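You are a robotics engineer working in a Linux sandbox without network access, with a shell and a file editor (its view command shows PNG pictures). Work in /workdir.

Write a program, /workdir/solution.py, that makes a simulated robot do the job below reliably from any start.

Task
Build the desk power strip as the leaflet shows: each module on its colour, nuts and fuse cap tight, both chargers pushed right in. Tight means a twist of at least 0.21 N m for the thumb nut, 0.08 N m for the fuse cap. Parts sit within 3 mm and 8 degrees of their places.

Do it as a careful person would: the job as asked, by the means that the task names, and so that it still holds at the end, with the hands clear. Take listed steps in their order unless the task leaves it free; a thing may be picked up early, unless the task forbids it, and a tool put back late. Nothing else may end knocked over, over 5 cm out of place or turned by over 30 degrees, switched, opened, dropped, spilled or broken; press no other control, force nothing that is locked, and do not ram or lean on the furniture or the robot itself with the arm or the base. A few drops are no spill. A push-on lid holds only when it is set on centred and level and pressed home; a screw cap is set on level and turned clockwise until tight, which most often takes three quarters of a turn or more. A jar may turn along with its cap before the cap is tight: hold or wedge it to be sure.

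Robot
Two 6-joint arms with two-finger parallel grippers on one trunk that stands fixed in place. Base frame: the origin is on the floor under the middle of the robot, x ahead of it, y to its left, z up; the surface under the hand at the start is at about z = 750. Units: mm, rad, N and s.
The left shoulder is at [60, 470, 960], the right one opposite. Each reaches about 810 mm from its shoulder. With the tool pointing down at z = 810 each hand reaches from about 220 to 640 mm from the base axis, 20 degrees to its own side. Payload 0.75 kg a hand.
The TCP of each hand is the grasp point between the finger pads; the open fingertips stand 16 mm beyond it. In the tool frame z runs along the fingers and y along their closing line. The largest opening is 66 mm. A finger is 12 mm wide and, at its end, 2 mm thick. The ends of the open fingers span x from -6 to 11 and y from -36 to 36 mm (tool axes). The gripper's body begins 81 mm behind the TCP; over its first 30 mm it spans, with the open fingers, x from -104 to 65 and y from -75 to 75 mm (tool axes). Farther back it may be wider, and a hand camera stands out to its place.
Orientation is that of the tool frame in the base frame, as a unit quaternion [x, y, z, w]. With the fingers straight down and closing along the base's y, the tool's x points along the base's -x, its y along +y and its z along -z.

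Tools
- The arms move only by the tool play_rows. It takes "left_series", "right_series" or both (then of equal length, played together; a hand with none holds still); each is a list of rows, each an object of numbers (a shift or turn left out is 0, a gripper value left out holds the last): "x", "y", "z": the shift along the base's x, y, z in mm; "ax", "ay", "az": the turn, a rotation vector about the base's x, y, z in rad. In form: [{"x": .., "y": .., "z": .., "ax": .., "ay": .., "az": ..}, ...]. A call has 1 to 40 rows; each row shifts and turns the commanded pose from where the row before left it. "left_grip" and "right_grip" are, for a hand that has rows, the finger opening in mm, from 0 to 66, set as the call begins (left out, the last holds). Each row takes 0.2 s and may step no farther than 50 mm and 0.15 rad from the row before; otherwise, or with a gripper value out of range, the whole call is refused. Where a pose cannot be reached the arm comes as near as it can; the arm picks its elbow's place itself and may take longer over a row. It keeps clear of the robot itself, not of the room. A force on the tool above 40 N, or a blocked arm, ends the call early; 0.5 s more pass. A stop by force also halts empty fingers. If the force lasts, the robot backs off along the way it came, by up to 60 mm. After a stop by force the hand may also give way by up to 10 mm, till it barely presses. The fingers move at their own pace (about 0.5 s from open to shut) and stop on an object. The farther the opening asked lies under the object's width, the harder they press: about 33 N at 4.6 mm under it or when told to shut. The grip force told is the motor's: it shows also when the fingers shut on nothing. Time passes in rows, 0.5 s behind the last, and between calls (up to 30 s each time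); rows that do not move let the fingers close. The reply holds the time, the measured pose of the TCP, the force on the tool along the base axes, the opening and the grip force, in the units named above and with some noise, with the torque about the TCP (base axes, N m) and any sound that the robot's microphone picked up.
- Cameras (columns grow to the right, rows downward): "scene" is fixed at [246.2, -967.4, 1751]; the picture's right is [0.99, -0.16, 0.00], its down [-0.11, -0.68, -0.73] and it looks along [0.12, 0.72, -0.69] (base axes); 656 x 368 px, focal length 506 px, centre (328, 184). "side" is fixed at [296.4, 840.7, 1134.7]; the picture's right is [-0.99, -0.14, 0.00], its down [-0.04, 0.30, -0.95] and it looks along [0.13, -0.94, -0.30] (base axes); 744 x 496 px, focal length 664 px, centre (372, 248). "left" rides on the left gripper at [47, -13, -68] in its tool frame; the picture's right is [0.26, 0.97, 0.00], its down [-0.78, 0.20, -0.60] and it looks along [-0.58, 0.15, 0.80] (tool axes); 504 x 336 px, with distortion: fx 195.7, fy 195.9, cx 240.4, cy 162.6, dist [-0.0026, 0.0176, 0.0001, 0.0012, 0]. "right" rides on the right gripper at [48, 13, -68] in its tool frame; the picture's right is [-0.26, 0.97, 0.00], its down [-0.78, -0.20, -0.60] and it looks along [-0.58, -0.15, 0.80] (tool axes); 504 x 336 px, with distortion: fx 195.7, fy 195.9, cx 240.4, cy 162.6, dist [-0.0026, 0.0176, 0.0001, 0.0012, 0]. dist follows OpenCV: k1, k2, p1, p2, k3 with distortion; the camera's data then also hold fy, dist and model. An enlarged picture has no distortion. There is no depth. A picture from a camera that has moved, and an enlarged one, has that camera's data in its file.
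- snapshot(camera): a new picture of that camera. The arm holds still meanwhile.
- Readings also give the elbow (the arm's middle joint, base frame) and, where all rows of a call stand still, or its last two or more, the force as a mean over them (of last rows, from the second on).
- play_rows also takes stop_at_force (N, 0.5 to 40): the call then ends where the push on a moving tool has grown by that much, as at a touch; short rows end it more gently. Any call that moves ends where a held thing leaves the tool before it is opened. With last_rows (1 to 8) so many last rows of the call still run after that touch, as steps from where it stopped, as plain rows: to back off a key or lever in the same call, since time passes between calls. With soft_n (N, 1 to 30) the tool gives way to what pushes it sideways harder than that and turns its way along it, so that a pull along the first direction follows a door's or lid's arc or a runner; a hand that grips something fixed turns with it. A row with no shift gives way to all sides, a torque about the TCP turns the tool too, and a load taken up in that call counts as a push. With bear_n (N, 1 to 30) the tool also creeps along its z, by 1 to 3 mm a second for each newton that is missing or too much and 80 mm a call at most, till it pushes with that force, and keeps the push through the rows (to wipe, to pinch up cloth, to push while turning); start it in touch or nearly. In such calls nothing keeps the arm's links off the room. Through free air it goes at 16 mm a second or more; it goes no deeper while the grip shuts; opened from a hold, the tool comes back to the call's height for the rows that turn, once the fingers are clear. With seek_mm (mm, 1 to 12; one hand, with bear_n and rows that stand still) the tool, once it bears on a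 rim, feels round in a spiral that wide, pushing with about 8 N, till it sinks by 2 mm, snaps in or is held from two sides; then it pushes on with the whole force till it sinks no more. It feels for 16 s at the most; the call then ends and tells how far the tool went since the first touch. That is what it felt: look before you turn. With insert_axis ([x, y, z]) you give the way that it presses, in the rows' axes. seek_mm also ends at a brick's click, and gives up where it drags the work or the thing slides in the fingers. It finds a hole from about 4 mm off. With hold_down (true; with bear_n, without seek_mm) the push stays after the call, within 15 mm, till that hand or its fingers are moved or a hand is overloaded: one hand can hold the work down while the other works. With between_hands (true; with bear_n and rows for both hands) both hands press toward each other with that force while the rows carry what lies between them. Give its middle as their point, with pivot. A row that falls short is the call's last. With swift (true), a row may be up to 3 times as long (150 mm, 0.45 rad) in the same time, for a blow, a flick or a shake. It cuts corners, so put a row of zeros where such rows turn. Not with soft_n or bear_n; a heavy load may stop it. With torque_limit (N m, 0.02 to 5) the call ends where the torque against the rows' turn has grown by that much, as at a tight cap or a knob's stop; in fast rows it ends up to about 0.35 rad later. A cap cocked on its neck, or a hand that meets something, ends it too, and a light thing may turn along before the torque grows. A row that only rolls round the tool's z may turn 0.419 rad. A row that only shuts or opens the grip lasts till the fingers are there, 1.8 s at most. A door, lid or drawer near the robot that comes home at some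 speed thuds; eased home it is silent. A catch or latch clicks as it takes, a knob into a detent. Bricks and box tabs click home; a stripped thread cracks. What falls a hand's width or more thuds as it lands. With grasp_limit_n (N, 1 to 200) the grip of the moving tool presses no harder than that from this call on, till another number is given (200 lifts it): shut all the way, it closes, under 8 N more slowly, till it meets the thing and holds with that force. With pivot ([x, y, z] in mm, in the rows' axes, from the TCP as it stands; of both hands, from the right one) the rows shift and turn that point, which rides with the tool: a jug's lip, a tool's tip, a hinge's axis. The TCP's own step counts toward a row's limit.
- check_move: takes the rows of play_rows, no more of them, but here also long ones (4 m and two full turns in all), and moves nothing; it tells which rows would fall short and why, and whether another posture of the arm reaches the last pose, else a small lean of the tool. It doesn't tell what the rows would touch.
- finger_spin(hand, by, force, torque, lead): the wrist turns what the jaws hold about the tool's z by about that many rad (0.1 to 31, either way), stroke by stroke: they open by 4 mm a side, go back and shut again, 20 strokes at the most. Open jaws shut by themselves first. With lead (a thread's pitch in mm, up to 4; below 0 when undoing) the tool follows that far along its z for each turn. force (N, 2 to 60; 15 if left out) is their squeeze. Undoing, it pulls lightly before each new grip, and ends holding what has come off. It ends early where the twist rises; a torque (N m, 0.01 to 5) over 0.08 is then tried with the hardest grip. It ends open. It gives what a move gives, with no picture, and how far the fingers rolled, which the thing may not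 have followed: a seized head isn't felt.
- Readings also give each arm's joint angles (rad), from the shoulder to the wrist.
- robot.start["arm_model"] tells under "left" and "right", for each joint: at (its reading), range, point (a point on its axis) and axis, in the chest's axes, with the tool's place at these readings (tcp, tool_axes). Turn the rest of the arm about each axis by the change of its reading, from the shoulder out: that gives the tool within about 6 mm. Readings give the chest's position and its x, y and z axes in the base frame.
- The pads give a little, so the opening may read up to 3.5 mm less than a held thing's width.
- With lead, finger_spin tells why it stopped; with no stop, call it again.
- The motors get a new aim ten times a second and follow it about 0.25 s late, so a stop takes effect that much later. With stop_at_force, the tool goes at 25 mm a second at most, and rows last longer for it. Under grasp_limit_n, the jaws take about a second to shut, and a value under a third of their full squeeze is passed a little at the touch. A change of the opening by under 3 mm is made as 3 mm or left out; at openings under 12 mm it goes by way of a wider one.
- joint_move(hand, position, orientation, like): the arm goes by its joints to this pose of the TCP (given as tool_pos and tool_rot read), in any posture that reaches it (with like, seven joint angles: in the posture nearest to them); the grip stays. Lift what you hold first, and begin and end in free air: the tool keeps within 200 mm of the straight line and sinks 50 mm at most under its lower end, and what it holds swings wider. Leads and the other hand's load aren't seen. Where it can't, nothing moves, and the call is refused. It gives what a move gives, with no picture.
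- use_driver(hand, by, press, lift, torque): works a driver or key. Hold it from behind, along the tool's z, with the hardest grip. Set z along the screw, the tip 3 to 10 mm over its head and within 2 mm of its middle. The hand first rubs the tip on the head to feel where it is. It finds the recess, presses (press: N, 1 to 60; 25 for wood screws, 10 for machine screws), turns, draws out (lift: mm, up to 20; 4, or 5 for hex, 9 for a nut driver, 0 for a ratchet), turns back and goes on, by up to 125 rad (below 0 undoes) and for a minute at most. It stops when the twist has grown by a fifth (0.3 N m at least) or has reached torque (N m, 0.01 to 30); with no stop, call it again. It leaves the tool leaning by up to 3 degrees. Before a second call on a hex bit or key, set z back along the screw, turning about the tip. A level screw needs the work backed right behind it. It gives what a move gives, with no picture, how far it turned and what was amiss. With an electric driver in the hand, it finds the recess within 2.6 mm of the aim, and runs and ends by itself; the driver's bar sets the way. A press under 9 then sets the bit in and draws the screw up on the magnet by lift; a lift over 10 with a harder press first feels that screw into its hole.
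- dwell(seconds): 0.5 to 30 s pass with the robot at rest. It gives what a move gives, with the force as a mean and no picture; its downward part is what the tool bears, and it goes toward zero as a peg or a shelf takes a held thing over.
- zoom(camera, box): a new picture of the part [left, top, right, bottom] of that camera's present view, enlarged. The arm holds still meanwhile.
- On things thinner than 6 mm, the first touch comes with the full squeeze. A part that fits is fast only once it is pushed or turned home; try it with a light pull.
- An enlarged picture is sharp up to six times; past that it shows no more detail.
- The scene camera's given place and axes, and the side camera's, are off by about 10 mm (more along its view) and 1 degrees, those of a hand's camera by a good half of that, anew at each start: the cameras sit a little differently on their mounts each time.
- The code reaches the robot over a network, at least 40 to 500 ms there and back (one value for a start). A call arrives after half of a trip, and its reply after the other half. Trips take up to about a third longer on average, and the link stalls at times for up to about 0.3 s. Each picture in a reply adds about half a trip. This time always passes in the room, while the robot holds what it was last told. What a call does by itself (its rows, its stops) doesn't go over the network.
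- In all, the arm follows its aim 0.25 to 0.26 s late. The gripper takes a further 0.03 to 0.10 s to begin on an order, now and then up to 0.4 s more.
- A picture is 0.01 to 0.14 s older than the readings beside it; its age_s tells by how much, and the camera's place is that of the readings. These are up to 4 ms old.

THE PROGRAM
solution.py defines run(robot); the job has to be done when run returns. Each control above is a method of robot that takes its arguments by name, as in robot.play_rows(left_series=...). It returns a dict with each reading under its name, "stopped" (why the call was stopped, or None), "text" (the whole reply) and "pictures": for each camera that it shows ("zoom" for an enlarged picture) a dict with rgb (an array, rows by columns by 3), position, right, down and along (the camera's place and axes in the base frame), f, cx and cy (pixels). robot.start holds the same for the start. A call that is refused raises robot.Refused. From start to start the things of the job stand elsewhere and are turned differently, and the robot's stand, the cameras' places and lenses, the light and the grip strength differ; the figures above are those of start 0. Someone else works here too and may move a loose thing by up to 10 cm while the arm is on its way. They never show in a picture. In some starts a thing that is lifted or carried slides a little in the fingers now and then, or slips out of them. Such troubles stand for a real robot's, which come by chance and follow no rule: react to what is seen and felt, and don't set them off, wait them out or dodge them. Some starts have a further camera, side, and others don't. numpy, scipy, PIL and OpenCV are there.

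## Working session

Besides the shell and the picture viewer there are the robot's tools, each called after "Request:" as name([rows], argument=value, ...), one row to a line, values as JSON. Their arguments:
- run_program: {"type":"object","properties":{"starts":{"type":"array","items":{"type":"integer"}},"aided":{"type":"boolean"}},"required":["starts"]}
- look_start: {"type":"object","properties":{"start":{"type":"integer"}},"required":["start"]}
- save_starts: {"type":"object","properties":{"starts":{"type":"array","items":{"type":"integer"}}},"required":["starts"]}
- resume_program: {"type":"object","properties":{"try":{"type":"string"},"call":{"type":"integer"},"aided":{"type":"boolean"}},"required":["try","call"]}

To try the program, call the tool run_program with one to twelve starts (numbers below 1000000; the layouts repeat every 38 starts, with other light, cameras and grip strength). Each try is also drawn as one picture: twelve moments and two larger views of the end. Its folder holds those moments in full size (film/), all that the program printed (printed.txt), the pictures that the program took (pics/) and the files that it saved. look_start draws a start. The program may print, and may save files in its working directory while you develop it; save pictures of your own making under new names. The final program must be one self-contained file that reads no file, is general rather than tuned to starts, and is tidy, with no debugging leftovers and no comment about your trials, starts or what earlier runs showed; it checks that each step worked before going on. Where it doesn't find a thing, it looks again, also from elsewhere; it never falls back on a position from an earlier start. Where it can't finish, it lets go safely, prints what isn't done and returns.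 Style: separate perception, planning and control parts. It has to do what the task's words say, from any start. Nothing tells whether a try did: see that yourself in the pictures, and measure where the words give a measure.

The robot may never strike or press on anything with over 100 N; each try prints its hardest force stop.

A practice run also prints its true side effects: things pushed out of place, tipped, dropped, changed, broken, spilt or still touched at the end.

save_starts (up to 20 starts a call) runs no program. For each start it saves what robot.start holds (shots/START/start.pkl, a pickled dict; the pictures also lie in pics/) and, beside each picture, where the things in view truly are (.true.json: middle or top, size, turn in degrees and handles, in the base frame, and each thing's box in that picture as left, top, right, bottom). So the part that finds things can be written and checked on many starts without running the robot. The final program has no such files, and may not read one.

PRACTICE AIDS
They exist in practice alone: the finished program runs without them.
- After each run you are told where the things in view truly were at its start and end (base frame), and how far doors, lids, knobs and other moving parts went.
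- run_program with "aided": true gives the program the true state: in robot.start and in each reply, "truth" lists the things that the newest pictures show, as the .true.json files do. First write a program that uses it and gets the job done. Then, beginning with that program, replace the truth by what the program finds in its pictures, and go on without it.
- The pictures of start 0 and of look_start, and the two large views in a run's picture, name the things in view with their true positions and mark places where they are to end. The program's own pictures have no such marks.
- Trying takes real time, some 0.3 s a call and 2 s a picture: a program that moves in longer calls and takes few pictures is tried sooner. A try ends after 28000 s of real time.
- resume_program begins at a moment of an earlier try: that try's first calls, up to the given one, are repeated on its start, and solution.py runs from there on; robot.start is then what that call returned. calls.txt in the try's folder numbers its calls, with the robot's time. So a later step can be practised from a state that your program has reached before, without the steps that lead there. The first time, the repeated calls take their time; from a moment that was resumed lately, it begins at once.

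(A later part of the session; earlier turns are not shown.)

```bash
cd /workdir && wc -l src/*.py && ls runs | tail -20 && cat src/k_hand.py
```

```text
   125 src/a_geom.py
   153 src/b_shape.py
    83 src/c_arm.py
   274 src/d_kit.py
   250 src/e_vision.py
   166 src/f_rig.py
   302 src/g_find.py
    88 src/h_world.py
   196 src/i_plan.py
    82 src/j_stance.py
   189 src/k_hand.py
   119 src/m_cell.py
    53 src/n_survey.py
   259 src/o_look.py
   101 src/p_handle.py
   266 src/q_fit.py
   127 src/z_run.py
  2833 total
029_start5
030_start12
031_start0
031_start1
031_start12
031_start2
031_start5
031_start7
032_start39
032_start40
032_start43
032_start49
032_start50
032_start51
032_start52
032_start54
032_start61
032_start65
032_start73
032_start74


# ======================================================================================
# Control: one arm, moved by its true pose.
# ======================================================================================

class Trouble(Exception):
    """A step did not work."""


class Link:
    """The robot and its latest readings."""

    def __init__(self, robot):
        self.robot = robot
        self.readings, self.heard = dict(robot.start), ""

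    def call(self, name, **arguments):
        try:
            reply = getattr(self.robot, name)(**arguments)
        except self.robot.Refused as refusal:
            raise Trouble(f"{name} was refused: {refusal}") from refusal
        self.readings.update((key, value) for key, value in reply.items() if key != "pictures")
        self.heard += reply["text"].partition("heard:")[2].partition("\n")[0]
        return reply


def as_row(step):
    return dict(zip(("x", "y", "z", "ax", "ay", "az"), map(float, step)))


class Hand:
    """An arm. Its soft joints rest off their aim by a sag, give or take the slack of their friction."""

    SAG = np.array([0.0, -2.7, -1.1, -12.0, -4.0, 0.0]) * 1e-3
    SLACK = np.array([2.4, 3.5, 6.0, 1.5, 1.7, 2.4]) * 1e-3
    LOADED_SLACK = np.array([0.0, 1.25, 0.0, 2.0, 2.0, 0.0]) * 1e-3

    def __init__(self, side, link, rig):
        self.side, self.link, self.rig = side, link, rig
        self.load, self.grip, self.width = None, None, None
        self.forget_aim()

    def reading(self, name):
        return self.link.readings[f"{self.side}_{name}"]

    @property
    def read_joints(self):
        return joints_for(self.side, tool_reading(self.link.readings, self.side))

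    @read_joints.setter
    def read_joints(self, q):
        T = forward(self.side, q)
        self.link.readings[self.side + "_tool_pos"] = T[:3, 3]
        self.link.readings[self.side + "_tool_rot"] = Rotation.from_matrix(T[:3, :3]).as_quat()

    @property
    def joints(self):
        return self.read_joints + self.rig.zeros(self.side)

    @property
    def pose(self):
        return forward(self.side, self.joints)

    @property
    def opening(self):
        return self.reading("opening")

    def bodies(self, q=None):
        """The arm and its load at these joint angles, or as they stand."""
        q = self.joints if q is None else q
        load = [(self.load.shape, forward(self.side, q) @ self.grip)] if self.load else []
        return arm_bodies(self.side, q, self.opening) + load

    def looseness(self, q):
        """The sag and the slack of the joints at these angles."""
        torques = weight_torques(self.side, q)
        return self.SAG * torques, self.SLACK + self.LOADED_SLACK * np.abs(torques)

    def rows(self, way, pace, extra=0.0):
        """The rows that take the joints along the way, each pulled through its slack, and the aims."""
        last = self.joints
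        sag, slack = self.looseness(last)
        side = np.clip((self.aim - self.read_joints - sag) / slack, -1, 1)
        aims = [self.aim]
        for q in way:
            side = np.clip(side + (q - last) / 0.003, -1, 1)
            last = q
            sag, slack = self.looseness(q)
            aims.append(q - self.rig.zeros(self.side) + sag + side * slack + extra)
        aims = np.array(aims)
        aims[:, 2] = np.maximum(aims[:, 2], ELBOW_BEND + 0.15)
        poses = [forward(self.side, aim) for aim in aims]
        steps = np.array([difference(b, a) for a, b in zip(poses, poses[1:])])
        lengths = np.maximum(np.linalg.norm(steps[:, :3], axis=1) / pace, np.linalg.norm(steps[:, 3:], axis=1) / 0.12)
        marks = np.r_[0, np.cumsum(lengths + 1e-9)]
        count = math.ceil(marks[-1])
        shares = np.arange(1, count + 1) / count
        if count > 3:
            count = math.ceil(1.2 * count)
            shares = np.arange(1, count + 1) / count
            shares = np.interp(shares, (0, 0.15, 0.85, 1), (0, 0.08, 0.92, 1))
        aims = np.array([np.interp(shares * marks[-1], marks, column) for column in aims.T]).T
        poses = poses[:1] + [forward(self.side, aim) for aim in aims]
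        return [as_row(difference(b, a)) for a, b in zip(poses, poses[1:])], aims

    def play_rows(self, rows, **options):
        """One call of the robot. Raises Trouble where the load has gone."""
        reply = self.link.call("play_rows", **{self.side + "_series": rows}, **options)
        if reply["stopped"]:
            self.forget_aim()
        if self.load and ("left the tool" in (reply["stopped"] or "") or not self.pinches(self.width)):
            self.forget_aim()
            part = self.give_up_load()
            part.sure = False
            raise Trouble(f"the {part.kind} has left the {self.side} hand")
        return reply

    def follow(self, way, pace=30.0, touching=False, extra=0.0, **options):
        """Moves the joints along the way. Returns why the robot stopped early, if it did."""
        start = self.joints
        rows, aims = self.rows(way, pace, extra)
        for first in range(0, len(rows), 40):
            stopped = self.play_rows(rows[first:first + 40], **options)["stopped"]
            if stopped:
                return stopped
        self.aim = aims[-1]
        if not touching:
            self.correct_aim(way[-1] - (way[-2] if len(way) > 1 else start), way[-1] - start)
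        return None

    def correct_aim(self, last_step, whole_way):
        """In free air, a joint that was driven far rests at the end of its slack, and any within it."""
        sag, slack = self.looseness(self.joints)
        middle = self.read_joints + sag
        driven = (np.abs(last_step) > 0.006) & (last_step * whole_way > 0)
        self.aim = np.where(driven, middle + np.sign(last_step) * slack,
                            np.clip(self.aim, middle - slack, middle + slack))

    def forget_aim(self):
        """After the robot has moved by itself, its aim is taken to lie where the arm rests."""
        self.aim = self.read_joints + self.looseness(self.joints)[0]

    def glide(self, goal, pace=15.0, **options):
        """Moves the tool straight to the goal."""
        return self.follow([joints_for(self.side, T) for T in between(self.pose, goal)], pace, **options)

    def arrive(self, goal, within):
        """Glides to the goal, and once more if the tool comes to rest too far from it."""
        for _ in range(3):
            stopped = self.glide(goal, 6)
            if stopped or norm(difference(goal, self.pose)[:3]) < within:
                break
        return stopped

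    def rise(self, by=HOVER):
        """Lifts the tool by so much, with a second go if it sticks."""
        goal = drawn_in(self.side, shifted(self.pose, by * EZ), 2.0)
        self.glide(goal)
        if goal[2, 3] - self.pose[2, 3] > 8:
            self.glide(goal)

    def lowest(self):
        """The height of the lowest point of the hand and its load."""
        return min(apply(T, shape.skin)[:, 2].min() for shape, T in self.bodies())

    def stand(self, rows, **options):
        return self.play_rows([as_row(np.zeros(6))] * rows, **options)

    def set_opening(self, opening, rows=2):
        self.stand(rows, **{self.side + "_grip": float(np.clip(opening, 0, OPEN))})

    def pinches(self, width):
        return width - 4.5 < self.opening < width + 2.0

    def shut_on(self, width):
        """Shuts the jaws and tells whether they hold something of that width."""
        self.set_opening(0, 3)
        if self.opening > width + 2.0 or self.reading("grip_force") < 10:
            self.stand(3)
        return self.pinches(width)

    def take_load(self, part, width):
        self.load, self.grip, self.width = part, inverse(self.pose) @ part.pose, width

    def give_up_load(self):
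        part, self.load = self.load, None
        part.pose = self.pose @ self.grip
        return part
```

```bash
cd /workdir && cat src/q_fit.py
```

```text
# ======================================================================================
# Fitting: putting a part into its seat, and screwing it tight.
# ======================================================================================

class Insertion:
    """Takes a hand's load down into its seat. For a close fit the other hand watches from the side."""

    def __init__(self, cell, hand, step):
        self.cell, self.hand, self.part, self.spare = cell, hand, hand.load, step.spare
        self.fitting = FITTINGS[self.part.kind]
        self.frame = cell.housing.pose
        self.x = min(cell.free_seats(self.part.kind), key=lambda x: norm(apply(self.frame, x * EX) - step.pose[:3, 3]))
        hand.grip = hand.grip @ inverse(step.pose) @ self.goal(self.fitting.left)
        self.long = self.part.kind == "cover"
        self.near = inverse(hand.grip)[0, 3] if self.long else self.x
        self.far = -math.copysign(STUD_X, self.near) if self.long else self.x
        self.witness = None

    def goal(self, height):
        return self.frame @ pose((self.x, 0, height))

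    def place(self):
        """How far the part is off its seat's axis, and its height."""
        T = inverse(self.goal(0)) @ self.hand.pose @ self.hand.grip
        ends = np.outer((-STUD_X, STUD_X) if self.long else (0,), EX)
        return np.linalg.norm((apply(T, ends) - ends)[:, :2], axis=1).max(), T[2, 3]

    def go(self, height, pace=6.0):
        touching = height < self.fitting.entry
        if self.hand.glide(self.goal(height) @ inverse(self.hand.grip), pace, touching=touching) and not touching:
            raise Trouble(f"the {self.part.kind} met something over its seat")

    def mouth(self, x):
        return apply(self.frame, (x, 0, self.fitting.entry + 4))

    def post_witness(self):
        cell, hand, other = self.cell, self.hand, self.cell.other(self.hand)
        down = arm_bodies(hand.side, joints_for(hand.side, self.goal(self.fitting.entry) @ inverse(hand.grip)), OPEN)
        wishes = [unit(self.frame[:3, 0] * np.sign(self.far) + 0.7 * EZ)] if self.long else all_round(28)
        screens = [body for body in cell.things(self.part) + down[:3]]
        if post(cell, other, self.mouth(self.far) + 4 * EZ, wishes, CLOSE, screens, down):
            self.witness = other

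    def look(self):
        """Fits the strip and the load to new pictures, so that the one is known against the other."""
        cell, hand, mate = self.cell, self.hand, self.fitting.mate
        above = max(0.0, self.place()[1] - self.fitting.entry) / 2 * EZ
        beside = self.witness and cell.picture(self.witness.side, around(self.mouth(self.far) + above, 48))
        own = cell.picture(hand.side, around(self.mouth(self.near) + above, 110 if self.long else 58))
        self.frame, views = sight_strip(cell, own, self.near, None if self.long else mate), [own]
        if self.frame is None:
            cell.housing.sure = False
            raise Trouble("the housing is not where it was")
        cell.move_housing(self.frame)
        frame = sight_strip(cell, beside, self.far, mate, axes=beside.pose[:3, :3]) if beside else None
        if frame is not None:
            beside.move(self.frame @ inverse(frame))
            views.append(beside)
        sight_load(cell, hand, views)

    def line_up(self):
        """Comes down step by step till the part stands just over its seat."""
        for height in self.fitting.entry + np.array([16, 9, 4]):
            self.look()
            if self.place()[0] > 5:
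                self.go(max(self.place()[1], height))
            if self.place()[1] > height + 2.5:
                self.go(height)

    def entered(self):
        off, height = self.place()
        return off < 4.5 and height < self.fitting.entry - 3.5

    def feel_in(self, force):
        self.hand.stand(4, bear_n=force, seek_mm=3.5, insert_axis=[0, 0, -1])
        self.hand.forget_aim()

    def plug_in(self):
        """Pushes a charger in, ever harder, till it snaps home."""
        for force in (9, 15, 22):
            self.feel_in(force)
            if "snap" in self.cell.link.heard or not self.entered():
                break
        if self.entered():
            self.hand.stand(6, bear_n=force + 3, insert_axis=[0, 0, -1])
            self.hand.forget_aim()
        return "snap" in self.cell.link.heard

    def enter(self):
        """Lowers the part into its seat, feeling for the way if need be. Tells whether it is down."""
        fitting, self.cell.link.heard = self.fitting, ""
        for depth in (2, 8):
            self.go(fitting.entry - depth, 3.0)
        if self.part.kind == "charger":
            return self.plug_in()
        if not self.entered() and not self.long:
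            self.feel_in(5)
        if not self.entered():
            return False
        self.go(fitting.left - (0 if self.long else 2.5), 4.0)
        self.look()
        if self.place()[1] > fitting.left + 3.5 and not self.long:
            self.feel_in(5)
        return self.place()[1] < fitting.left + 3.5

    def run(self):
        cell, hand, part, fitting = self.cell, self.hand, self.part, self.fitting
        cell.travel(hand, self.goal(fitting.left + HOVER) @ inverse(hand.grip))
        if fitting.mate:
            self.post_witness()
        for _ in range(3):
            self.line_up()
            if self.enter():
                break
            hand.rise(fitting.entry + 24 - self.place()[1])
        else:
            raise Trouble(f"the {part.kind} does not go into its seat")
        let_go(hand, self.spare)
        cell.settle(part, self.x, fitting.left)
        off = sight_fitted(cell, cell.picture(hand.side, around(self.mouth(self.near), 110 if self.long else 55)), part)
        part.sure = off is not None and abs(off[2]) < 3


class Screwing:
    """Turns a part that sits on its thread till it is tight, while the other hand holds the strip down."""

    def __init__(self, cell, part):
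        self.cell, self.part, self.thread = cell, part, THREADS[part.kind]
        self.stroke = best_stroke(part, cell.room() + cell.things(part))
        if self.stroke is None:
            raise Trouble(f"no hand can turn the {part.kind}")
        self.hand, self.grasp = cell.hands[self.stroke.side], self.stroke.grasp
        self.axis, self.twists = part.pose, None

    def tool(self, spin):
        return self.axis @ turn(EZ * spin) @ self.grasp.tool

    def spin(self):
        """How far round the hand stands."""
        middle = (self.stroke.first + self.stroke.last) / 2
        return middle + wrap(yaw_of(inverse(self.axis) @ self.hand.pose @ inverse(self.grasp.tool)) - middle)

    def sweep(self, end, pitch=0.0, **options):
        """Turns the hand about the part's axis to this spin, sinking with the thread."""
        start = self.spin()
        spins = np.linspace(start, end, math.ceil(abs(end - start) / 0.1) + 2)[1:]
        way = [joints_for(self.hand.side, shifted(self.tool(spin), EZ * (spin - start) * pitch / math.tau)) for spin in spins]
        stopped = self.hand.follow(way, touching=pitch > 0, **options)
        self.sink((start - self.spin()) * pitch / math.tau)
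        return stopped

    def sink(self, by):
        by = min(by, self.part.seat[2] - FITTINGS[self.part.kind].rest)
        self.part.seat = self.part.seat - by * EZ
        self.axis = shifted(self.axis, -by * EZ)

    def hold_down(self):
        cell, holder = self.cell, self.cell.other(self.hand)
        swept = [body for spin in np.linspace(self.stroke.first, self.stroke.last, 9) for lift in (0, HOVER)
                 for body in arm_bodies(self.hand.side, joints_for(self.hand.side, shifted(self.tool(spin), lift * EZ)), OPEN)]
        bars = [x for x in (-112, -56, 0, 56, 112) if abs(x - self.part.seat[0]) > 240]
        points = [apply(cell.housing.pose, (x, 0, HOUSING_TOP + COVER_THICKNESS)) for x in bars]
        goal = pressing_pose(holder.side, points, cell.room() + cell.things() + swept)
        if goal is None:
            cell.park(holder)
            return
        cell.park(self.hand)
        holder.set_opening(0)
        cell.travel(holder, shifted(goal, 30 * EZ))
        for height in (12, 3):
            holder.glide(shifted(goal, height * EZ), 8)
        holder.stand(6, bear_n=9, hold_down=True, insert_axis=[0, 0, -1])
        holder.forget_aim()

    def look(self):
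        """Finds the part's axis anew."""
        cell, part = self.cell, self.part
        view = cell.picture(self.hand.side, around(apply(self.axis, part.shape.centre), 55))
        off = sight_fitted(cell, view, part, 3.0)
        if off is None:
            part.sure = False
            raise Trouble(f"the {part.kind} is not to be seen on its thread")
        self.axis = cell.housing.pose @ pose(part.seat + off * (1, 1, 0.4))

    def twist(self):
        tool_z = self.hand.pose[:3, 2]
        return float(self.hand.reading("wrist_torque") @ tool_z / tool_z[2])

    def cinch(self):
        """Turns on in small steps and notes the twist after each, till the part is tight or runs freely."""
        while self.spin() > self.stroke.last + 0.1 and not self.is_tight():
            self.sweep(self.spin() - 0.13, self.thread.pitch)
            self.twists.append(self.twist())
            if len(self.twists) > 4 and max(self.twists[-4:]) < 0.55 * self.thread.tight + 0.02:
                self.twists = None
                return

    def is_tight(self):
        """Tight is a steady twist at the aim, or one well over the task's at which the pads keep slipping."""
        twists, (_, tight, aim) = self.twists or [0.0], self.thread
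        return (min(twists[-2:]) > aim and len(twists) > 1 or twists[-1] > aim + 0.25
                or len(twists) > 20 and np.percentile(twists[-16:], 80) > tight + 0.07)

    def grip(self, spin):
        self.hand.arrive(self.tool(spin), 2.5)
        if not self.hand.shut_on(self.grasp.width):
            raise Trouble(f"the fingers missed the {self.part.kind}")

    def release(self):
        self.hand.follow([self.hand.joints], touching=True)
        self.hand.set_opening(self.grasp.width + STROKE_SPARE)

    def turn_once(self):
        """One stroke from the grip to the release: a quick one, or a careful one once the part has come snug."""
        self.grip(self.stroke.first)
        if self.twists is not None:
            self.cinch()
        elif self.sweep(self.stroke.last, self.thread.pitch, torque_limit=0.1) or self.twist() > 0.75 * self.thread.aim:
            self.twists = []
        turned = self.stroke.first - self.spin()
        self.release()
        return max(turned, 1.0)

    def back_off(self):
        """One stroke the other way, so that a jammed part can find its thread again."""
        self.sweep(self.stroke.last)
        self.grip(self.stroke.last)
        self.sweep(self.stroke.first, self.thread.pitch)
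        self.release()

    def check(self):
        """Looks from the side whether the tight part has come right down."""
        part, rest = self.part, FITTINGS[self.part.kind].rest
        off = sight_from_side(self.cell, part, 22, 3.0)
        if off is None:
            self.cell.unseat(part)
            raise Trouble(f"the {part.kind} is not on its thread")
        part.jammed = part.seat[2] + off[2] > rest + 2.2
        part.tight = not part.jammed
        self.cell.settle(part, part.seat[0], rest if part.tight else part.seat[2] + off[2])
        if part.jammed:
            raise Trouble(f"the {part.kind} is stuck short of its seat")

    def run(self):
        cell, hand, part, stroke = self.cell, self.hand, self.part, self.stroke
        self.hold_down()
        hand.set_opening(self.grasp.width + STROKE_SPARE)
        cell.travel(hand, drawn_in(hand.side, shifted(self.tool(stroke.first), HOVER * EZ), 2.0))
        self.look()
        hand.glide(shifted(self.tool(stroke.first), 12 * EZ), 10)
        if part.jammed:
            self.back_off()
        turned = looked = self.turn_once()
        while not self.is_tight():
            if turned > 14 * math.tau:
                raise Trouble(f"the {part.kind} does not come tight")
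            self.sweep(stroke.first)
            if turned > looked + 14:
                self.look()
                looked = turned
            turned += self.turn_once()
        hand.rise()
        cell.other(hand).rise()
        self.check()
```

```bash
cd /workdir && cat src/m_cell.py src/o_look.py src/p_handle.py src/z_run.py
```

```text
# ======================================================================================
# The work cell: both hands, the cameras, and what is known of the room.
# ======================================================================================

class Cell:
    def __init__(self, robot):
        self.link = Link(robot)
        self.rig = Rig(robot.start)
        self.hands = {side: Hand(side, self.link, self.rig) for side in SIDES}
        self.fixed_cameras = [name for name in ("scene", "side") if name in robot.start["pictures"]]
        self.first_views = [self.rig.view(picture, name, robot.start)
                            for name, picture in robot.start["pictures"].items() if name in Rig.BLOCKS]
        self.frames = {view.camera: view for view in self.first_views}
        self.board, self.housing, self.leaflet = Part("board"), Part("housing"), Part("leaflet")
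        self.parts, self.pockets = [], {}
        self.explored = False

    def other(self, hand):
        return self.hands[OTHER[hand.side]]

    def nearer_hand(self, point):
        """The hand that is nearer to a point, unless only the other is empty."""
        return min(self.hands.values(), key=lambda hand: (hand.load is not None, norm(SHOULDER[hand.side] - point)))

    def fitted(self):
        return [part for part in self.parts if part.seat is not None]

    def free_seats(self, kind):
        """The places along the housing that still lack a part of this kind."""
        mate = FITTINGS[kind].mate
        xs = [0.0] if kind == "cover" else [-STUD_X, STUD_X] if kind == "nut" else self.pockets[mate or kind]
        return [x for x in xs if not any(part.kind == kind and abs(part.seat[0] - x) < 10 for part in self.fitted())]

    def seat_poses(self, kind):
        """The poses in which the hands leave a part of this kind in its free seats."""
        return [self.housing.pose @ pose((x, 0, FITTINGS[kind].left)) for x in self.free_seats(kind)]

    def settle(self, part, x, height):
        """Notes that a part has gone into its seat at this place along the housing, and a screw part how far."""
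        fitting = FITTINGS[part.kind]
        height = np.clip(height, fitting.rest, fitting.left) if part.kind in THREADS else fitting.rest
        part.seat, part.sure = np.array([x, 0, height]), True
        self.move_housing(self.housing.pose)

    def unseat(self, part):
        """Notes that a part is not where its seat was thought to be."""
        part.seat, part.sure, part.tight, self.housing.sure = None, False, False, False

    def strip(self, *but):
        """The housing with what is fitted to it, as one shape."""
        shape = Shape()
        shape.join(self.housing.shape, np.zeros(3))
        for part in self.fitted():
            if part not in but:
                shape.join(part.shape, part.seat)
        return shape

    def move_housing(self, T):
        self.housing.pose = flat_pose(T[0, 3], T[1, 3], BOARD_Z, yaw_of(T))
        for part in self.fitted():
            part.pose = self.housing.pose @ pose(part.seat)

    def holder(self, part):
        return next((hand for hand in self.hands.values() if hand.load is part), None)

    def things(self, *but):
        """The bodies of the kit where they are, but for these parts."""
        for hand in self.hands.values():
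            if hand.load:
                hand.load.pose = hand.pose @ hand.grip
        return [part.body for part in [self.board, self.housing, self.leaflet] + self.parts
                if part.pose is not None and part not in but]

    def room(self):
        """What the hands must keep clear of besides the kit and the arms."""
        shapes = [TABLE, BACKDROP] + [LEAFLET] * (self.leaflet.pose is None) + [UNEXPLORED] * (not self.explored)
        return [(shape, self.board.pose) for shape in shapes] + [TRUNK]

    def obstacles(self, hand, *but):
        other = self.other(hand)
        return (self.room() + self.things(hand.load, *but) + [FEET[other.side]]
                + arm_bodies(other.side, other.joints, other.opening))

    def travel(self, hand, goal, **options):
        """Takes a hand through free air to a pose."""
        way = free_way(hand.side, hand.joints, joints_for(hand.side, goal), hand.bodies, self.obstacles(hand))
        if way is None:
            raise Trouble(f"no free way for the {hand.side} hand")
        stopped = hand.follow(way, 30.0 if hand.load else 42.0, **options)
        if stopped:
            raise Trouble(f"the {hand.side} hand was stopped on its way: {stopped}")

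    def park(self, hand):
        """Takes a hand out of the other's way."""
        goal = pose((340, OUTWARD[hand.side] * 490, 1010), DOWN)
        if norm(hand.pose[:3, 3] - goal[:3, 3]) > 30:
            self.travel(hand, goal)

    def picture(self, camera, points=None):
        """A new view from a camera: the whole of it, or enlarged to take in the points."""
        if points is None:
            picture = self.link.call("snapshot", camera=camera)["pictures"][camera]
        else:
            frame = copy.copy(self.frames[camera])
            if camera in SIDES:
                frame.pose = self.hands[camera].pose @ self.rig.mount(camera)
            else:
                self.rig.place(frame)
            pixels = np.clip(frame.project(points), 0, frame.size)
            size = frame.size * np.clip((np.ptp(pixels, axis=0) / frame.size).max(), 1 / 6, 1)
            corner = np.clip((pixels.min(0) + pixels.max(0) - size) / 2, 0, frame.size - size)
            box = [int(edge) for edge in np.r_[corner, corner + size]]
            picture = self.link.call("zoom", camera=camera, box=box)["pictures"]["zoom"]
        view = self.rig.view(picture, camera, self.link.readings)
        if camera in SIDES:
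            self.hands[camera].read_joints = view.joints[camera]
        return view


# ======================================================================================
# Looking: the hands carry their cameras about to keep what is known of the kit up to date.
# ======================================================================================

KIT = [kind for kind, xs in POCKETS.items() for _ in xs] + ["cover", "nut", "nut", "fuse", "cap", "charger", "charger"]
CLOSE, WIDE = (180, 230, 300, 380, 480), (280, 340, 420)
ON_BOARD_SIGMA, STRIP_SIGMA = (3, 3, 0.8, 0.01, 0.01, 0.08), (2, 2, 1.5, 0.003, 0.003, 0.01)
FAINTLY_SEEN, SEEN, WELL_SEEN = 0.37, 0.48, 0.62


def all_round(elevation):
    return [direction(heading * DEG, elevation * DEG) for heading in range(0, 360, 20)]


def post(cell, hand, point, wishes, distances, screens, keep_off=()):
    """Takes an empty hand to where its camera sees a point. Tells whether there is such a place."""
    obstacles = cell.obstacles(hand) + [(UNEXPLORED, cell.board.pose), *keep_off]
    goal = vantage(hand.side, cell.rig.mount(hand.side), point, wishes, distances, obstacles, screens)
    if goal is not None:
        if hand.opening < OPEN - 4:
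            hand.set_opening(OPEN)
        cell.travel(hand, goal)
    return goal is not None


def glance(cell, point, wishes, radius=None, but=None):
    """A view of a point by the nearer hand: a wide one, or a close one of so much around it."""
    hand = cell.nearer_hand(point)
    cell.park(cell.other(hand))
    if not post(cell, hand, point, wishes, CLOSE if radius else WIDE, cell.things(but)):
        raise Trouble("there is no place to look from")
    view = cell.picture(hand.side, around(point, radius) if radius else None)
    view.jitter = 3e-3
    return view


def two_glances(cell, point, radius=None, but=None, wishes=None):
    """Two views of a point from different sides."""
    first = glance(cell, point, wishes or all_round(58), radius, but)
    heading = math.atan2(*(first.eye - point)[1::-1])
    beside = [direction(heading + turned * DEG, 52 * DEG) for turned in (-150, -110, -75, 75, 110, 150)]
    return [first, glance(cell, point, beside, radius, but)]


def note(cell, part, sighting):
    """Takes a sighting as a part's pose; it is sure if the part is well seen lying flat."""
    flat = laid_flat(part.kind, sighting.pose, cell.board.pose)
    part.pose = trued(part.kind, sighting.pose) if flat is None else flat
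    part.sure = flat is not None and sighting.score > WELL_SEEN and part.kind != "cap"


def find_among(cell, parts, views):
    """Finds as many of these parts in the views as they show, and returns the rest."""
    missing = list(parts)
    for sighting in find_parts([part.kind for part in parts], views, cell.board.pose, cell.things(cell.board, *parts)):
        part = next(part for part in missing if part.kind == sighting.kind)
        note(cell, part, sighting)
        missing.remove(part)
    return missing


def take_stock(cell, views):
    """Finds the leaflet, the pockets' colours and all the parts in the survey's views."""
    leaflet = find_leaflet(views, cell.board.pose, [cell.housing.body])
    cell.leaflet.pose = None if leaflet is None else leaflet @ pose(-5 * EY)
    cell.pockets = pocket_places([view for view in views if view.camera in SIDES], cell.housing.pose)
    cell.parts = [Part(kind) for kind in KIT]
    cover, fuse = (cell.parts[KIT.index(kind)] for kind in ("cover", "fuse"))
    cover.pose = cell.board.pose @ pose(ON_BOARD["cover"])
    cover.sure = find_long(cell, cover, best_views(views, cover.middle, [], 5), 20, 0.06)
    fuse.pose = stands("fuse", cell.board.pose)[0]
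    fuse.sure = fuse_in_stand(fuse.pose, best_views(views, fuse.middle, [], 4), cell.things(cell.board, fuse)).score > SEEN
    find_among(cell, [part for part in cell.parts if part.pose is None], views)
    cell.explored = True


def find_long(cell, part, views, spread, sweep):
    """Finds the housing or the cover, lying flat within so far of where it was. Tells whether it did."""
    strip = part is cell.housing
    shape, others = (cell.strip(), cell.things(part, *cell.fitted())) if strip else (part.shape, cell.things(part))
    start = flat_pose(*part.pose[:2, 3], BOARD_Z, yaw_of(part.pose))
    fit = track(shape, start, views, (4, 4, 0.5, 0.002, 0.002, 0.02), spread, sweep, others)
    if fit.support > SEEN and strip:
        cell.move_housing(fit.pose)
    elif fit.support > SEEN:
        part.pose = fit.pose
    return fit.support > SEEN


def relocate_long(cell, part):
    """Looks at the housing or the cover from both ends and finds it anew."""
    views = [glance(cell, apply(part.pose, (x, 0, 70)), all_round(70), but=part) for x in (-130, 130)]
    part.sure = any(find_long(cell, part, views, *scope) for scope in ((20, 0.06), (60, 0.2), (120, 0.6)))
    if not part.sure:
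        raise Trouble(f"the {part.kind} is not to be found")


def seat_taken(cell, kind, T):
    """The place along the housing of the free seat in which a part at this pose has come to rest, if any."""
    fitting, in_housing = FITTINGS[kind], inverse(cell.housing.pose) @ T @ symmetries(kind, 30)
    for x, S in itertools.product(cell.free_seats(kind), in_housing):
        highest = fitting.left if kind in THREADS else fitting.rest
        if norm(S[:2, 3] - (x, 0)) < 4 and norm(rotvec(S)) < 0.28 and fitting.rest - 4 < S[2, 3] < highest + 3:
            return x
    return None


def inspect(cell, part):
    """Looks closely at the place where a part is thought to be, and makes sure of its pose if it is there."""
    others, board = cell.things(cell.board, part), cell.board.pose
    point = np.r_[part.middle[:2], min(part.middle[2], top_at(part.middle, others, board) + 16)]
    views = two_glances(cell, point, 62, part)
    sighting = identify(part.kind, point, views, board, others, True, cell.seat_poses(part.kind))
    if sighting.score < 0.7:
        sighting = max(sighting, identify(part.kind, point, views, board, others, False), key=lambda s: s.score)
    if sighting.score < 0.53:
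        return
    x = seat_taken(cell, part.kind, sighting.pose)
    if x is not None:
        return cell.settle(part, x, sighting.pose[2, 3] - BOARD_Z)
    if overlaps(sighting, others, board):
        return
    note(cell, part, sighting)
    if part.kind == "cap":
        ends = [unit(sign * part.pose[:3, 2] + 0.9 * EZ) for sign in (-1, 1) if sign * part.pose[2, 2] > -0.7]
        views = [glance(cell, part.middle, [end], 35, part) for end in ends]
        T = cap_right_way(part.pose, views, others)
        if T is None:
            raise Trouble("the cap's open end is not to be made out")
        part.pose = trued("cap", T)
    part.sure = True


def search(cell, part):
    """Looks for a part round its last place, then all over the board. Tells whether it turned up."""
    places = [apply(cell.board.pose, (x, 0, 70)) for x in (-330, -110, 110, 330)]
    rounds = [places] if part.pose is None else [[np.r_[part.middle[:2], BOARD_Z + 70]], places]
    views, cell.explored = [], False
    try:
        for points in rounds:
            for point in points:
                views += two_glances(cell, point, but=part)
            if not find_among(cell, [part], views):
                return True
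        return False
    finally:
        cell.explored = True


def locate(cell, part):
    """Makes sure of a loose part's pose."""
    if not part.sure and part.kind == "cover":
        relocate_long(cell, part)
    if not part.sure and part.pose is not None:
        inspect(cell, part)
    if not part.sure and search(cell, part) and not part.sure:
        inspect(cell, part)
    if not part.sure:
        raise Trouble(f"the {part.kind} is not to be found")


def field_of(part, tool):
    """What a picture has to take in of a part that a hand at this pose is to hold."""
    if part.kind == "cover":
        return around(apply(tool, PAD), 110)
    return around(part.middle, part.shape.radius + 22)


def borne_out(fit, expected, point, near):
    """Whether a fit is to be believed. It needs less support if it leaves a point near its expected place."""
    return fit.support > (FAINTLY_SEEN if norm(apply(fit.pose, point) - apply(expected, point)) < near else SEEN)


def sight_loose(cell, hand, part, grasp):
    """Follows a part that lies before the hand."""
    view = cell.picture(hand.side, field_of(part, part.pose @ grasp.tool))
    others, board = cell.things(part), cell.board.pose
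    if part.kind == "fuse" and norm(part.middle - apply(stands("fuse", board)[0], part.shape.centre)) < 7:
        upright = pose(part.middle - part.shape.centre, board[:3, :3])
        fit = track(SHAPES["stood fuse"], upright, [view], (3, 3, 1, 0.01, 0.01, 0.01), 10, 0.0,
                    cell.things(part, cell.board))
        score, T = fit.support, shifted(part.pose, apply(fit.pose, part.shape.centre) - part.middle)
    else:
        flat = laid_flat(part.kind, part.pose, board) is not None
        sigma = ON_BOARD_SIGMA if flat else (3, 3, 1.5, 0.04, 0.04, 0.08)
        sweep = 0.0 if part.kind in ROUND and abs(part.pose[2, 2]) > 0.95 else 8 / part.shape.radius
        fit = track(part.shape, part.pose, [view], sigma, 14, sweep, others, apply(grasp.tool, PAD))
        score, T = credit(part.kind, fit, [view], others), unspun(part.kind, fit.pose, part.pose)
    if score < SEEN:
        part.sure = False
        raise Trouble(f"the {part.kind} is not where it was")
    part.pose = T


def sight_load(cell, hand, views=None):
    """Follows the part that a hand holds, as far as it shows: it may have slid and turned between the pads."""
    part = hand.load
    others, margin = cell.things(part), min(1.5, hand.width / 25)
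    views = views or [cell.picture(hand.side, field_of(part, hand.pose))]
    tool = cell.rig.tool(views[0], hand.side)
    before = tool @ hand.grip
    if sum(len(visible_edges(view, part.shape, before, others, margin)[0]) for view in views) < 25:
        return
    fit = track(part.shape, before, views, (2, 2, 1, 0.03, 0.03, 0.06), 9, 0.25, others,
                apply(inverse(hand.grip), PAD), tool[:3, [2, 0, 1]], margin=margin)
    part.sure = borne_out(fit, before, part.shape.centre, 3.0)
    if not part.sure:
        raise Trouble(f"the {part.kind} is not in the fingers as it was")
    hand.grip = inverse(tool) @ unspun(part.kind, fit.pose, before)


def sight_strip(cell, view, x, mate=None, but=None, axes=np.eye(3)):
    """The housing's pose as a view shows it at this place along it, true to the mate there; or None."""
    loose = cell.things(cell.housing, *[part for part in cell.fitted() if part is not but])
    fit = track(cell.strip(but), cell.housing.pose, [view], STRIP_SIGMA, 14, 0.04, loose, (x, 0, 45), axes)
    if not borne_out(fit, cell.housing.pose, np.array((x, 0, 45)), 6.0):
        return None
    if mate is None:
        return fit.pose
    at = pose((x, 0, 0 if mate == "stud" else POCKET_FLOOR))
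    screens = [(part.shape, fit.pose @ pose(part.seat)) for part in cell.fitted()
               if part is not but and norm(part.seat - at[:3, 3]) > 5]
    near = fit_pose(SHAPES[mate], fit.pose @ at, [view], (0.7, 0.7, 0.3, 0.002, 0.002, 0.005), 1.5,
                    loose + screens, (0, 0, 55 - at[2, 3]))
    return near.pose @ inverse(at) if near.support > SEEN else fit.pose


def sight_fitted(cell, view, part, play=1.0):
    """A fitted part's shift off its seat as the view shows it, or None if the part isn't seen there."""
    frame = sight_strip(cell, view, part.seat[0], but=part)
    if frame is None:
        return None
    cell.move_housing(frame)
    others = [(cell.strip(part), frame)] + cell.things(cell.housing, *cell.fitted())
    fit = fit_pose(part.shape, frame @ pose(part.seat), [view], (0.6, 0.6, play, 0.004, 0.004, 0.01), 1 + play, others)
    seen = credit(part.kind, fit, [view], others) > SEEN
    return apply(inverse(frame), fit.pose[:3, 3]) - part.seat if seen else None


def sight_from_side(cell, part, elevation, play=1.0):
    """A fitted part's shift off its seat, seen from the first of three sides that shows it; or None."""
    point = apply(part.pose, part.shape.centre * (1, 1, 1.4))
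    for heading in (180, 90, 270):
        wishes = [direction((heading + turned) * DEG, elevation * DEG) for turned in (-30, 0, 30)]
        off = sight_fitted(cell, glance(cell, point, wishes, 110 if part.kind == "cover" else 55, part), part, play)
        if off is not None:
            return off
    return None


def confirm(cell, part):
    """Makes sure that a fitted part is in its seat. If it isn't, it counts as loose again."""
    off = sight_from_side(cell, part, 45, 3.0 if part.kind in THREADS else 1.0)
    if off is None or abs(off[2]) > 3 and part.kind not in THREADS:
        cell.unseat(part)
        raise Trouble(f"the {part.kind} does not sit right")
    cell.settle(part, part.seat[0], part.seat[2] + off[2])


# ======================================================================================
# Handling: picking a part up, laying it down, and passing it to the other hand.
# ======================================================================================

def pick(cell, hand, part, step):
    """Picks a part up, unless it turns out to lie so differently that a new plan is needed."""
    grasp, part.pose = step.grasp, step.pose
    hand.set_opening(grasp.width + step.spare)
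    cell.travel(hand, shifted(part.pose @ grasp.tool, HOVER * EZ))
    for height in (20, 8):
        sight_loose(cell, hand, part, grasp)
        moved = difference(part.pose @ grasp.tool, step.pose @ grasp.tool)
        if norm(moved[:3]) > 6 or norm(moved[3:]) > 0.15:
            hand.rise(25 - height)
            return
        hand.glide(shifted(part.pose @ grasp.tool, height * EZ), 10)
    stopped = hand.arrive(part.pose @ grasp.tool, 2.8)
    if stopped or difference(hand.pose, part.pose @ grasp.tool)[2] > 4 or not hand.shut_on(grasp.width):
        part.sure = False
        raise Trouble(f"the fingers missed the {part.kind}")
    hand.take_load(part, grasp.width)
    hand.glide(shifted(hand.pose, 14 * EZ), 7, touching=True)
    hand.rise(HOVER - 14)
    sight_load(cell, hand)


def let_go(hand, spare):
    """Opens the jaws round the load and lifts them off it."""
    part = hand.give_up_load()
    hand.set_opening(hand.width + spare, 3)
    hand.glide(shifted(hand.pose, 14 * EZ), 7)
    hand.rise(HOVER - 14)
    return part


def lay(cell, hand, step):
    """Lays the load on the board."""
    cell.travel(hand, shifted(step.pose, 30 * EZ) @ inverse(hand.grip))
    sight_load(cell, hand)
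    for height in (14, 5, -1.5):
        hand.glide(shifted(step.pose, height * EZ) @ inverse(hand.grip), 6, touching=height < 0)
    part = let_go(hand, step.spare)
    part.pose = pose(np.r_[part.pose[:2, 3], step.pose[2, 3]], step.pose[:3, :3])


def hand_over(cell, giver, step):
    """Passes the load to the other hand, which closes in on it by its own camera."""
    taker, part, grasp = cell.other(giver), giver.load, step.grasp
    taker.set_opening(grasp.width + step.spare)
    cell.travel(giver, step.pose @ inverse(giver.grip))
    sight_load(cell, giver)
    seen = giver.pose @ giver.grip
    cell.travel(taker, seen @ grasp.tool @ pose(-HOVER * EZ))
    for back in (22, 9, 0):
        view = cell.picture(taker.side, around(apply(seen, part.shape.centre), part.shape.radius + 15))
        fit = track(part.shape, seen, [view], (2, 2, 2, 0.03, 0.03, 0.03), 9, 0.0, axes=view.pose[:3, :3])
        if fit.support < SEEN:
            raise Trouble(f"the {taker.side} hand does not see the {part.kind} in the other")
        seen = unspun(part.kind, fit.pose, seen)
        taker.arrive(seen @ grasp.tool @ pose(-back * EZ), 2.5 + back)
    giver.stand(1)
    if not taker.shut_on(grasp.width):
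        raise Trouble(f"the {taker.side} hand missed the {part.kind}")
    giver.give_up_load().pose = seen
    taker.take_load(part, grasp.width)
    giver.set_opening(giver.width + step.spare, 3)
    giver.glide(giver.pose @ pose(-HOVER * EZ), 10)
    cell.park(giver)
    sight_load(cell, taker)


def set_down(cell, hand):
    """Puts down a load however it sits in the fingers."""
    part = hand.load
    things = cell.things(cell.board, part)
    cell.park(cell.other(hand))
    if part.kind == "cover":
        goals = [cell.board.pose @ pose(ON_BOARD["cover"]) @ spin @ inverse(hand.grip) for spin in symmetries("cover")]
    else:
        goals = [ahead_of(hand.side, spot) @ pose(12 * EZ, leaned(0, lean, 0))
                 for lean in (0, 25) for spot in free_spots(cell.board.pose, things)]
    hovers = [shifted(goal, HOVER * EZ) for goal in goals]
    cell.travel(hand, next((T for T in hovers if strain(hand.side, T) < np.inf), hovers[0]))
    hand.stand(16, bear_n=2)
    hand.forget_aim()
    let_go(hand, 12).sure = False


def come_free(cell):
    """After trouble: an empty hand opens, and both draw back from whatever they are near."""
    for hand in sorted(cell.hands.values(), key=lambda hand: hand.load is not None):
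        other = cell.other(hand)
        hand.stand(2)
        if not hand.load and hand.opening > 2 and hand.reading("grip_force") > 5:
            hand.set_opening(hand.opening + 9, 3)
        if clearance(hand.bodies(), other.bodies()) < 15:
            hand.glide(drawn_in(hand.side, hand.pose @ pose(-HOVER * EZ), 2.0), 10)
        if hand.lowest() < BOARD_Z + 98:
            hand.rise(BOARD_Z + 105 - hand.lowest())


# ======================================================================================
# The job.
# ======================================================================================

LEAFLET_STEPS = (tuple(POCKETS), ("cover",), ("nut",), ("fuse",), ("cap",), ("charger",))
MOST_TROUBLES = 14


def is_done(part):
    return part.seat is not None and part.sure and (part.tight or part.kind not in THREADS)


def due(cell):
    """The first of the leaflet's steps that isn't done and the parts that it lacks, or None."""
    for kinds in LEAFLET_STEPS:
        parts = [part for part in cell.parts if part.kind in kinds and not is_done(part)]
        if parts:
            return kinds, parts
    return None


def plan_for(cell, part, spare):
    hand = cell.holder(part)
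    things = cell.things(cell.board, part)
    held = hand and (hand.side, Grasp(inverse(hand.grip), hand.width))
    return Route(part, held, cell.seat_poses(part.kind), laying_places(part.kind, cell.board.pose, things),
                 things + [cell.board.body] + cell.room(), spare).plan()


def next_move(cell, parts):
    """The first of the parts for which there is a way to a seat, and the first step of that way."""
    for spare, part in itertools.product((13.0, 6.0), parts):
        steps = part.sure and plan_for(cell, part, spare)
        if steps:
            return part, steps[0]
    parts[0].sure = False
    raise Trouble(f"the hands find no way to take the {parts[0].kind} to its seat")


def advance(cell, parts):
    """Does the next thing that it takes to fit these parts."""
    carrier = next((hand for hand in cell.hands.values() if hand.load), None)
    if carrier and not carrier.load.sure:
        return set_down(cell, carrier)
    if not cell.housing.sure:
        return relocate_long(cell, cell.housing)
    for part in parts:
        if part.seat is not None:
            return Screwing(cell, part).run() if part.sure else confirm(cell, part)
    if carrier and carrier.load not in parts:
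        return set_down(cell, carrier)
    parts = [carrier.load] if carrier else parts
    if not parts[0].sure:
        return locate(cell, parts[0])
    part, step = next_move(cell, parts)
    hand = cell.hands[step.side]
    if step.action == "pass":
        return hand_over(cell, cell.other(hand), step)
    cell.park(cell.other(hand))
    if step.action == "pick":
        return pick(cell, hand, part, step)
    if step.action == "lay":
        return lay(cell, hand, step)
    return Insertion(cell, hand, step).run()


def recover(cell):
    for _ in range(3):
        try:
            return come_free(cell)
        except Trouble as trouble:
            print(f"While coming free: {trouble}.")


def take_heed(cell, parts, again):
    """After trouble: another part goes first, a load is taken anew if it goes on, and a bare fuse is checked."""
    cell.parts.remove(parts[0])
    cell.parts.append(parts[0])
    for part in cell.parts:
        bare = part.kind == "fuse" and parts[0].kind == "cap" and parts[0].seat is None
        if bare or again and cell.holder(part):
            part.sure = False


def build(cell):
    """Works through the leaflet's steps, trying again after trouble."""
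    troubles, moves, troubled = collections.Counter(), collections.Counter(), False
    while step := due(cell):
        kinds, parts = step
        moves[kinds] += 1
        if troubles[kinds] > MOST_TROUBLES or moves[kinds] > 50 + 12 * len(kinds):
            raise Trouble(f"the {parts[0].kind} could not be fitted")
        try:
            advance(cell, parts)
            troubled = False
        except Trouble as trouble:
            print(f"Trying again: {trouble}.")
            troubles[kinds] += 1
            take_heed(cell, parts, troubled)
            troubled = True
            recover(cell)


def wind_up(cell):
    """Puts down whatever is still held and takes the hands out of the way."""
    recover(cell)
    for hand in sorted(cell.hands.values(), key=lambda hand: hand.load is not None):
        try:
            if hand.load:
                set_down(cell, hand)
            cell.park(hand)
        except Trouble as trouble:
            print(f"While winding up: {trouble}.")


def run(robot):
    cell = Cell(robot)
    try:
        take_stock(cell, survey(cell))
        build(cell)
    except Trouble as trouble:
        print(f"Giving up: {trouble}.")
    wind_up(cell)
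    left = [part.kind for part in cell.parts if not is_done(part)] if cell.parts else KIT
    print(f"Not done: {', '.join(left)}." if left else "The power strip is built.")
```

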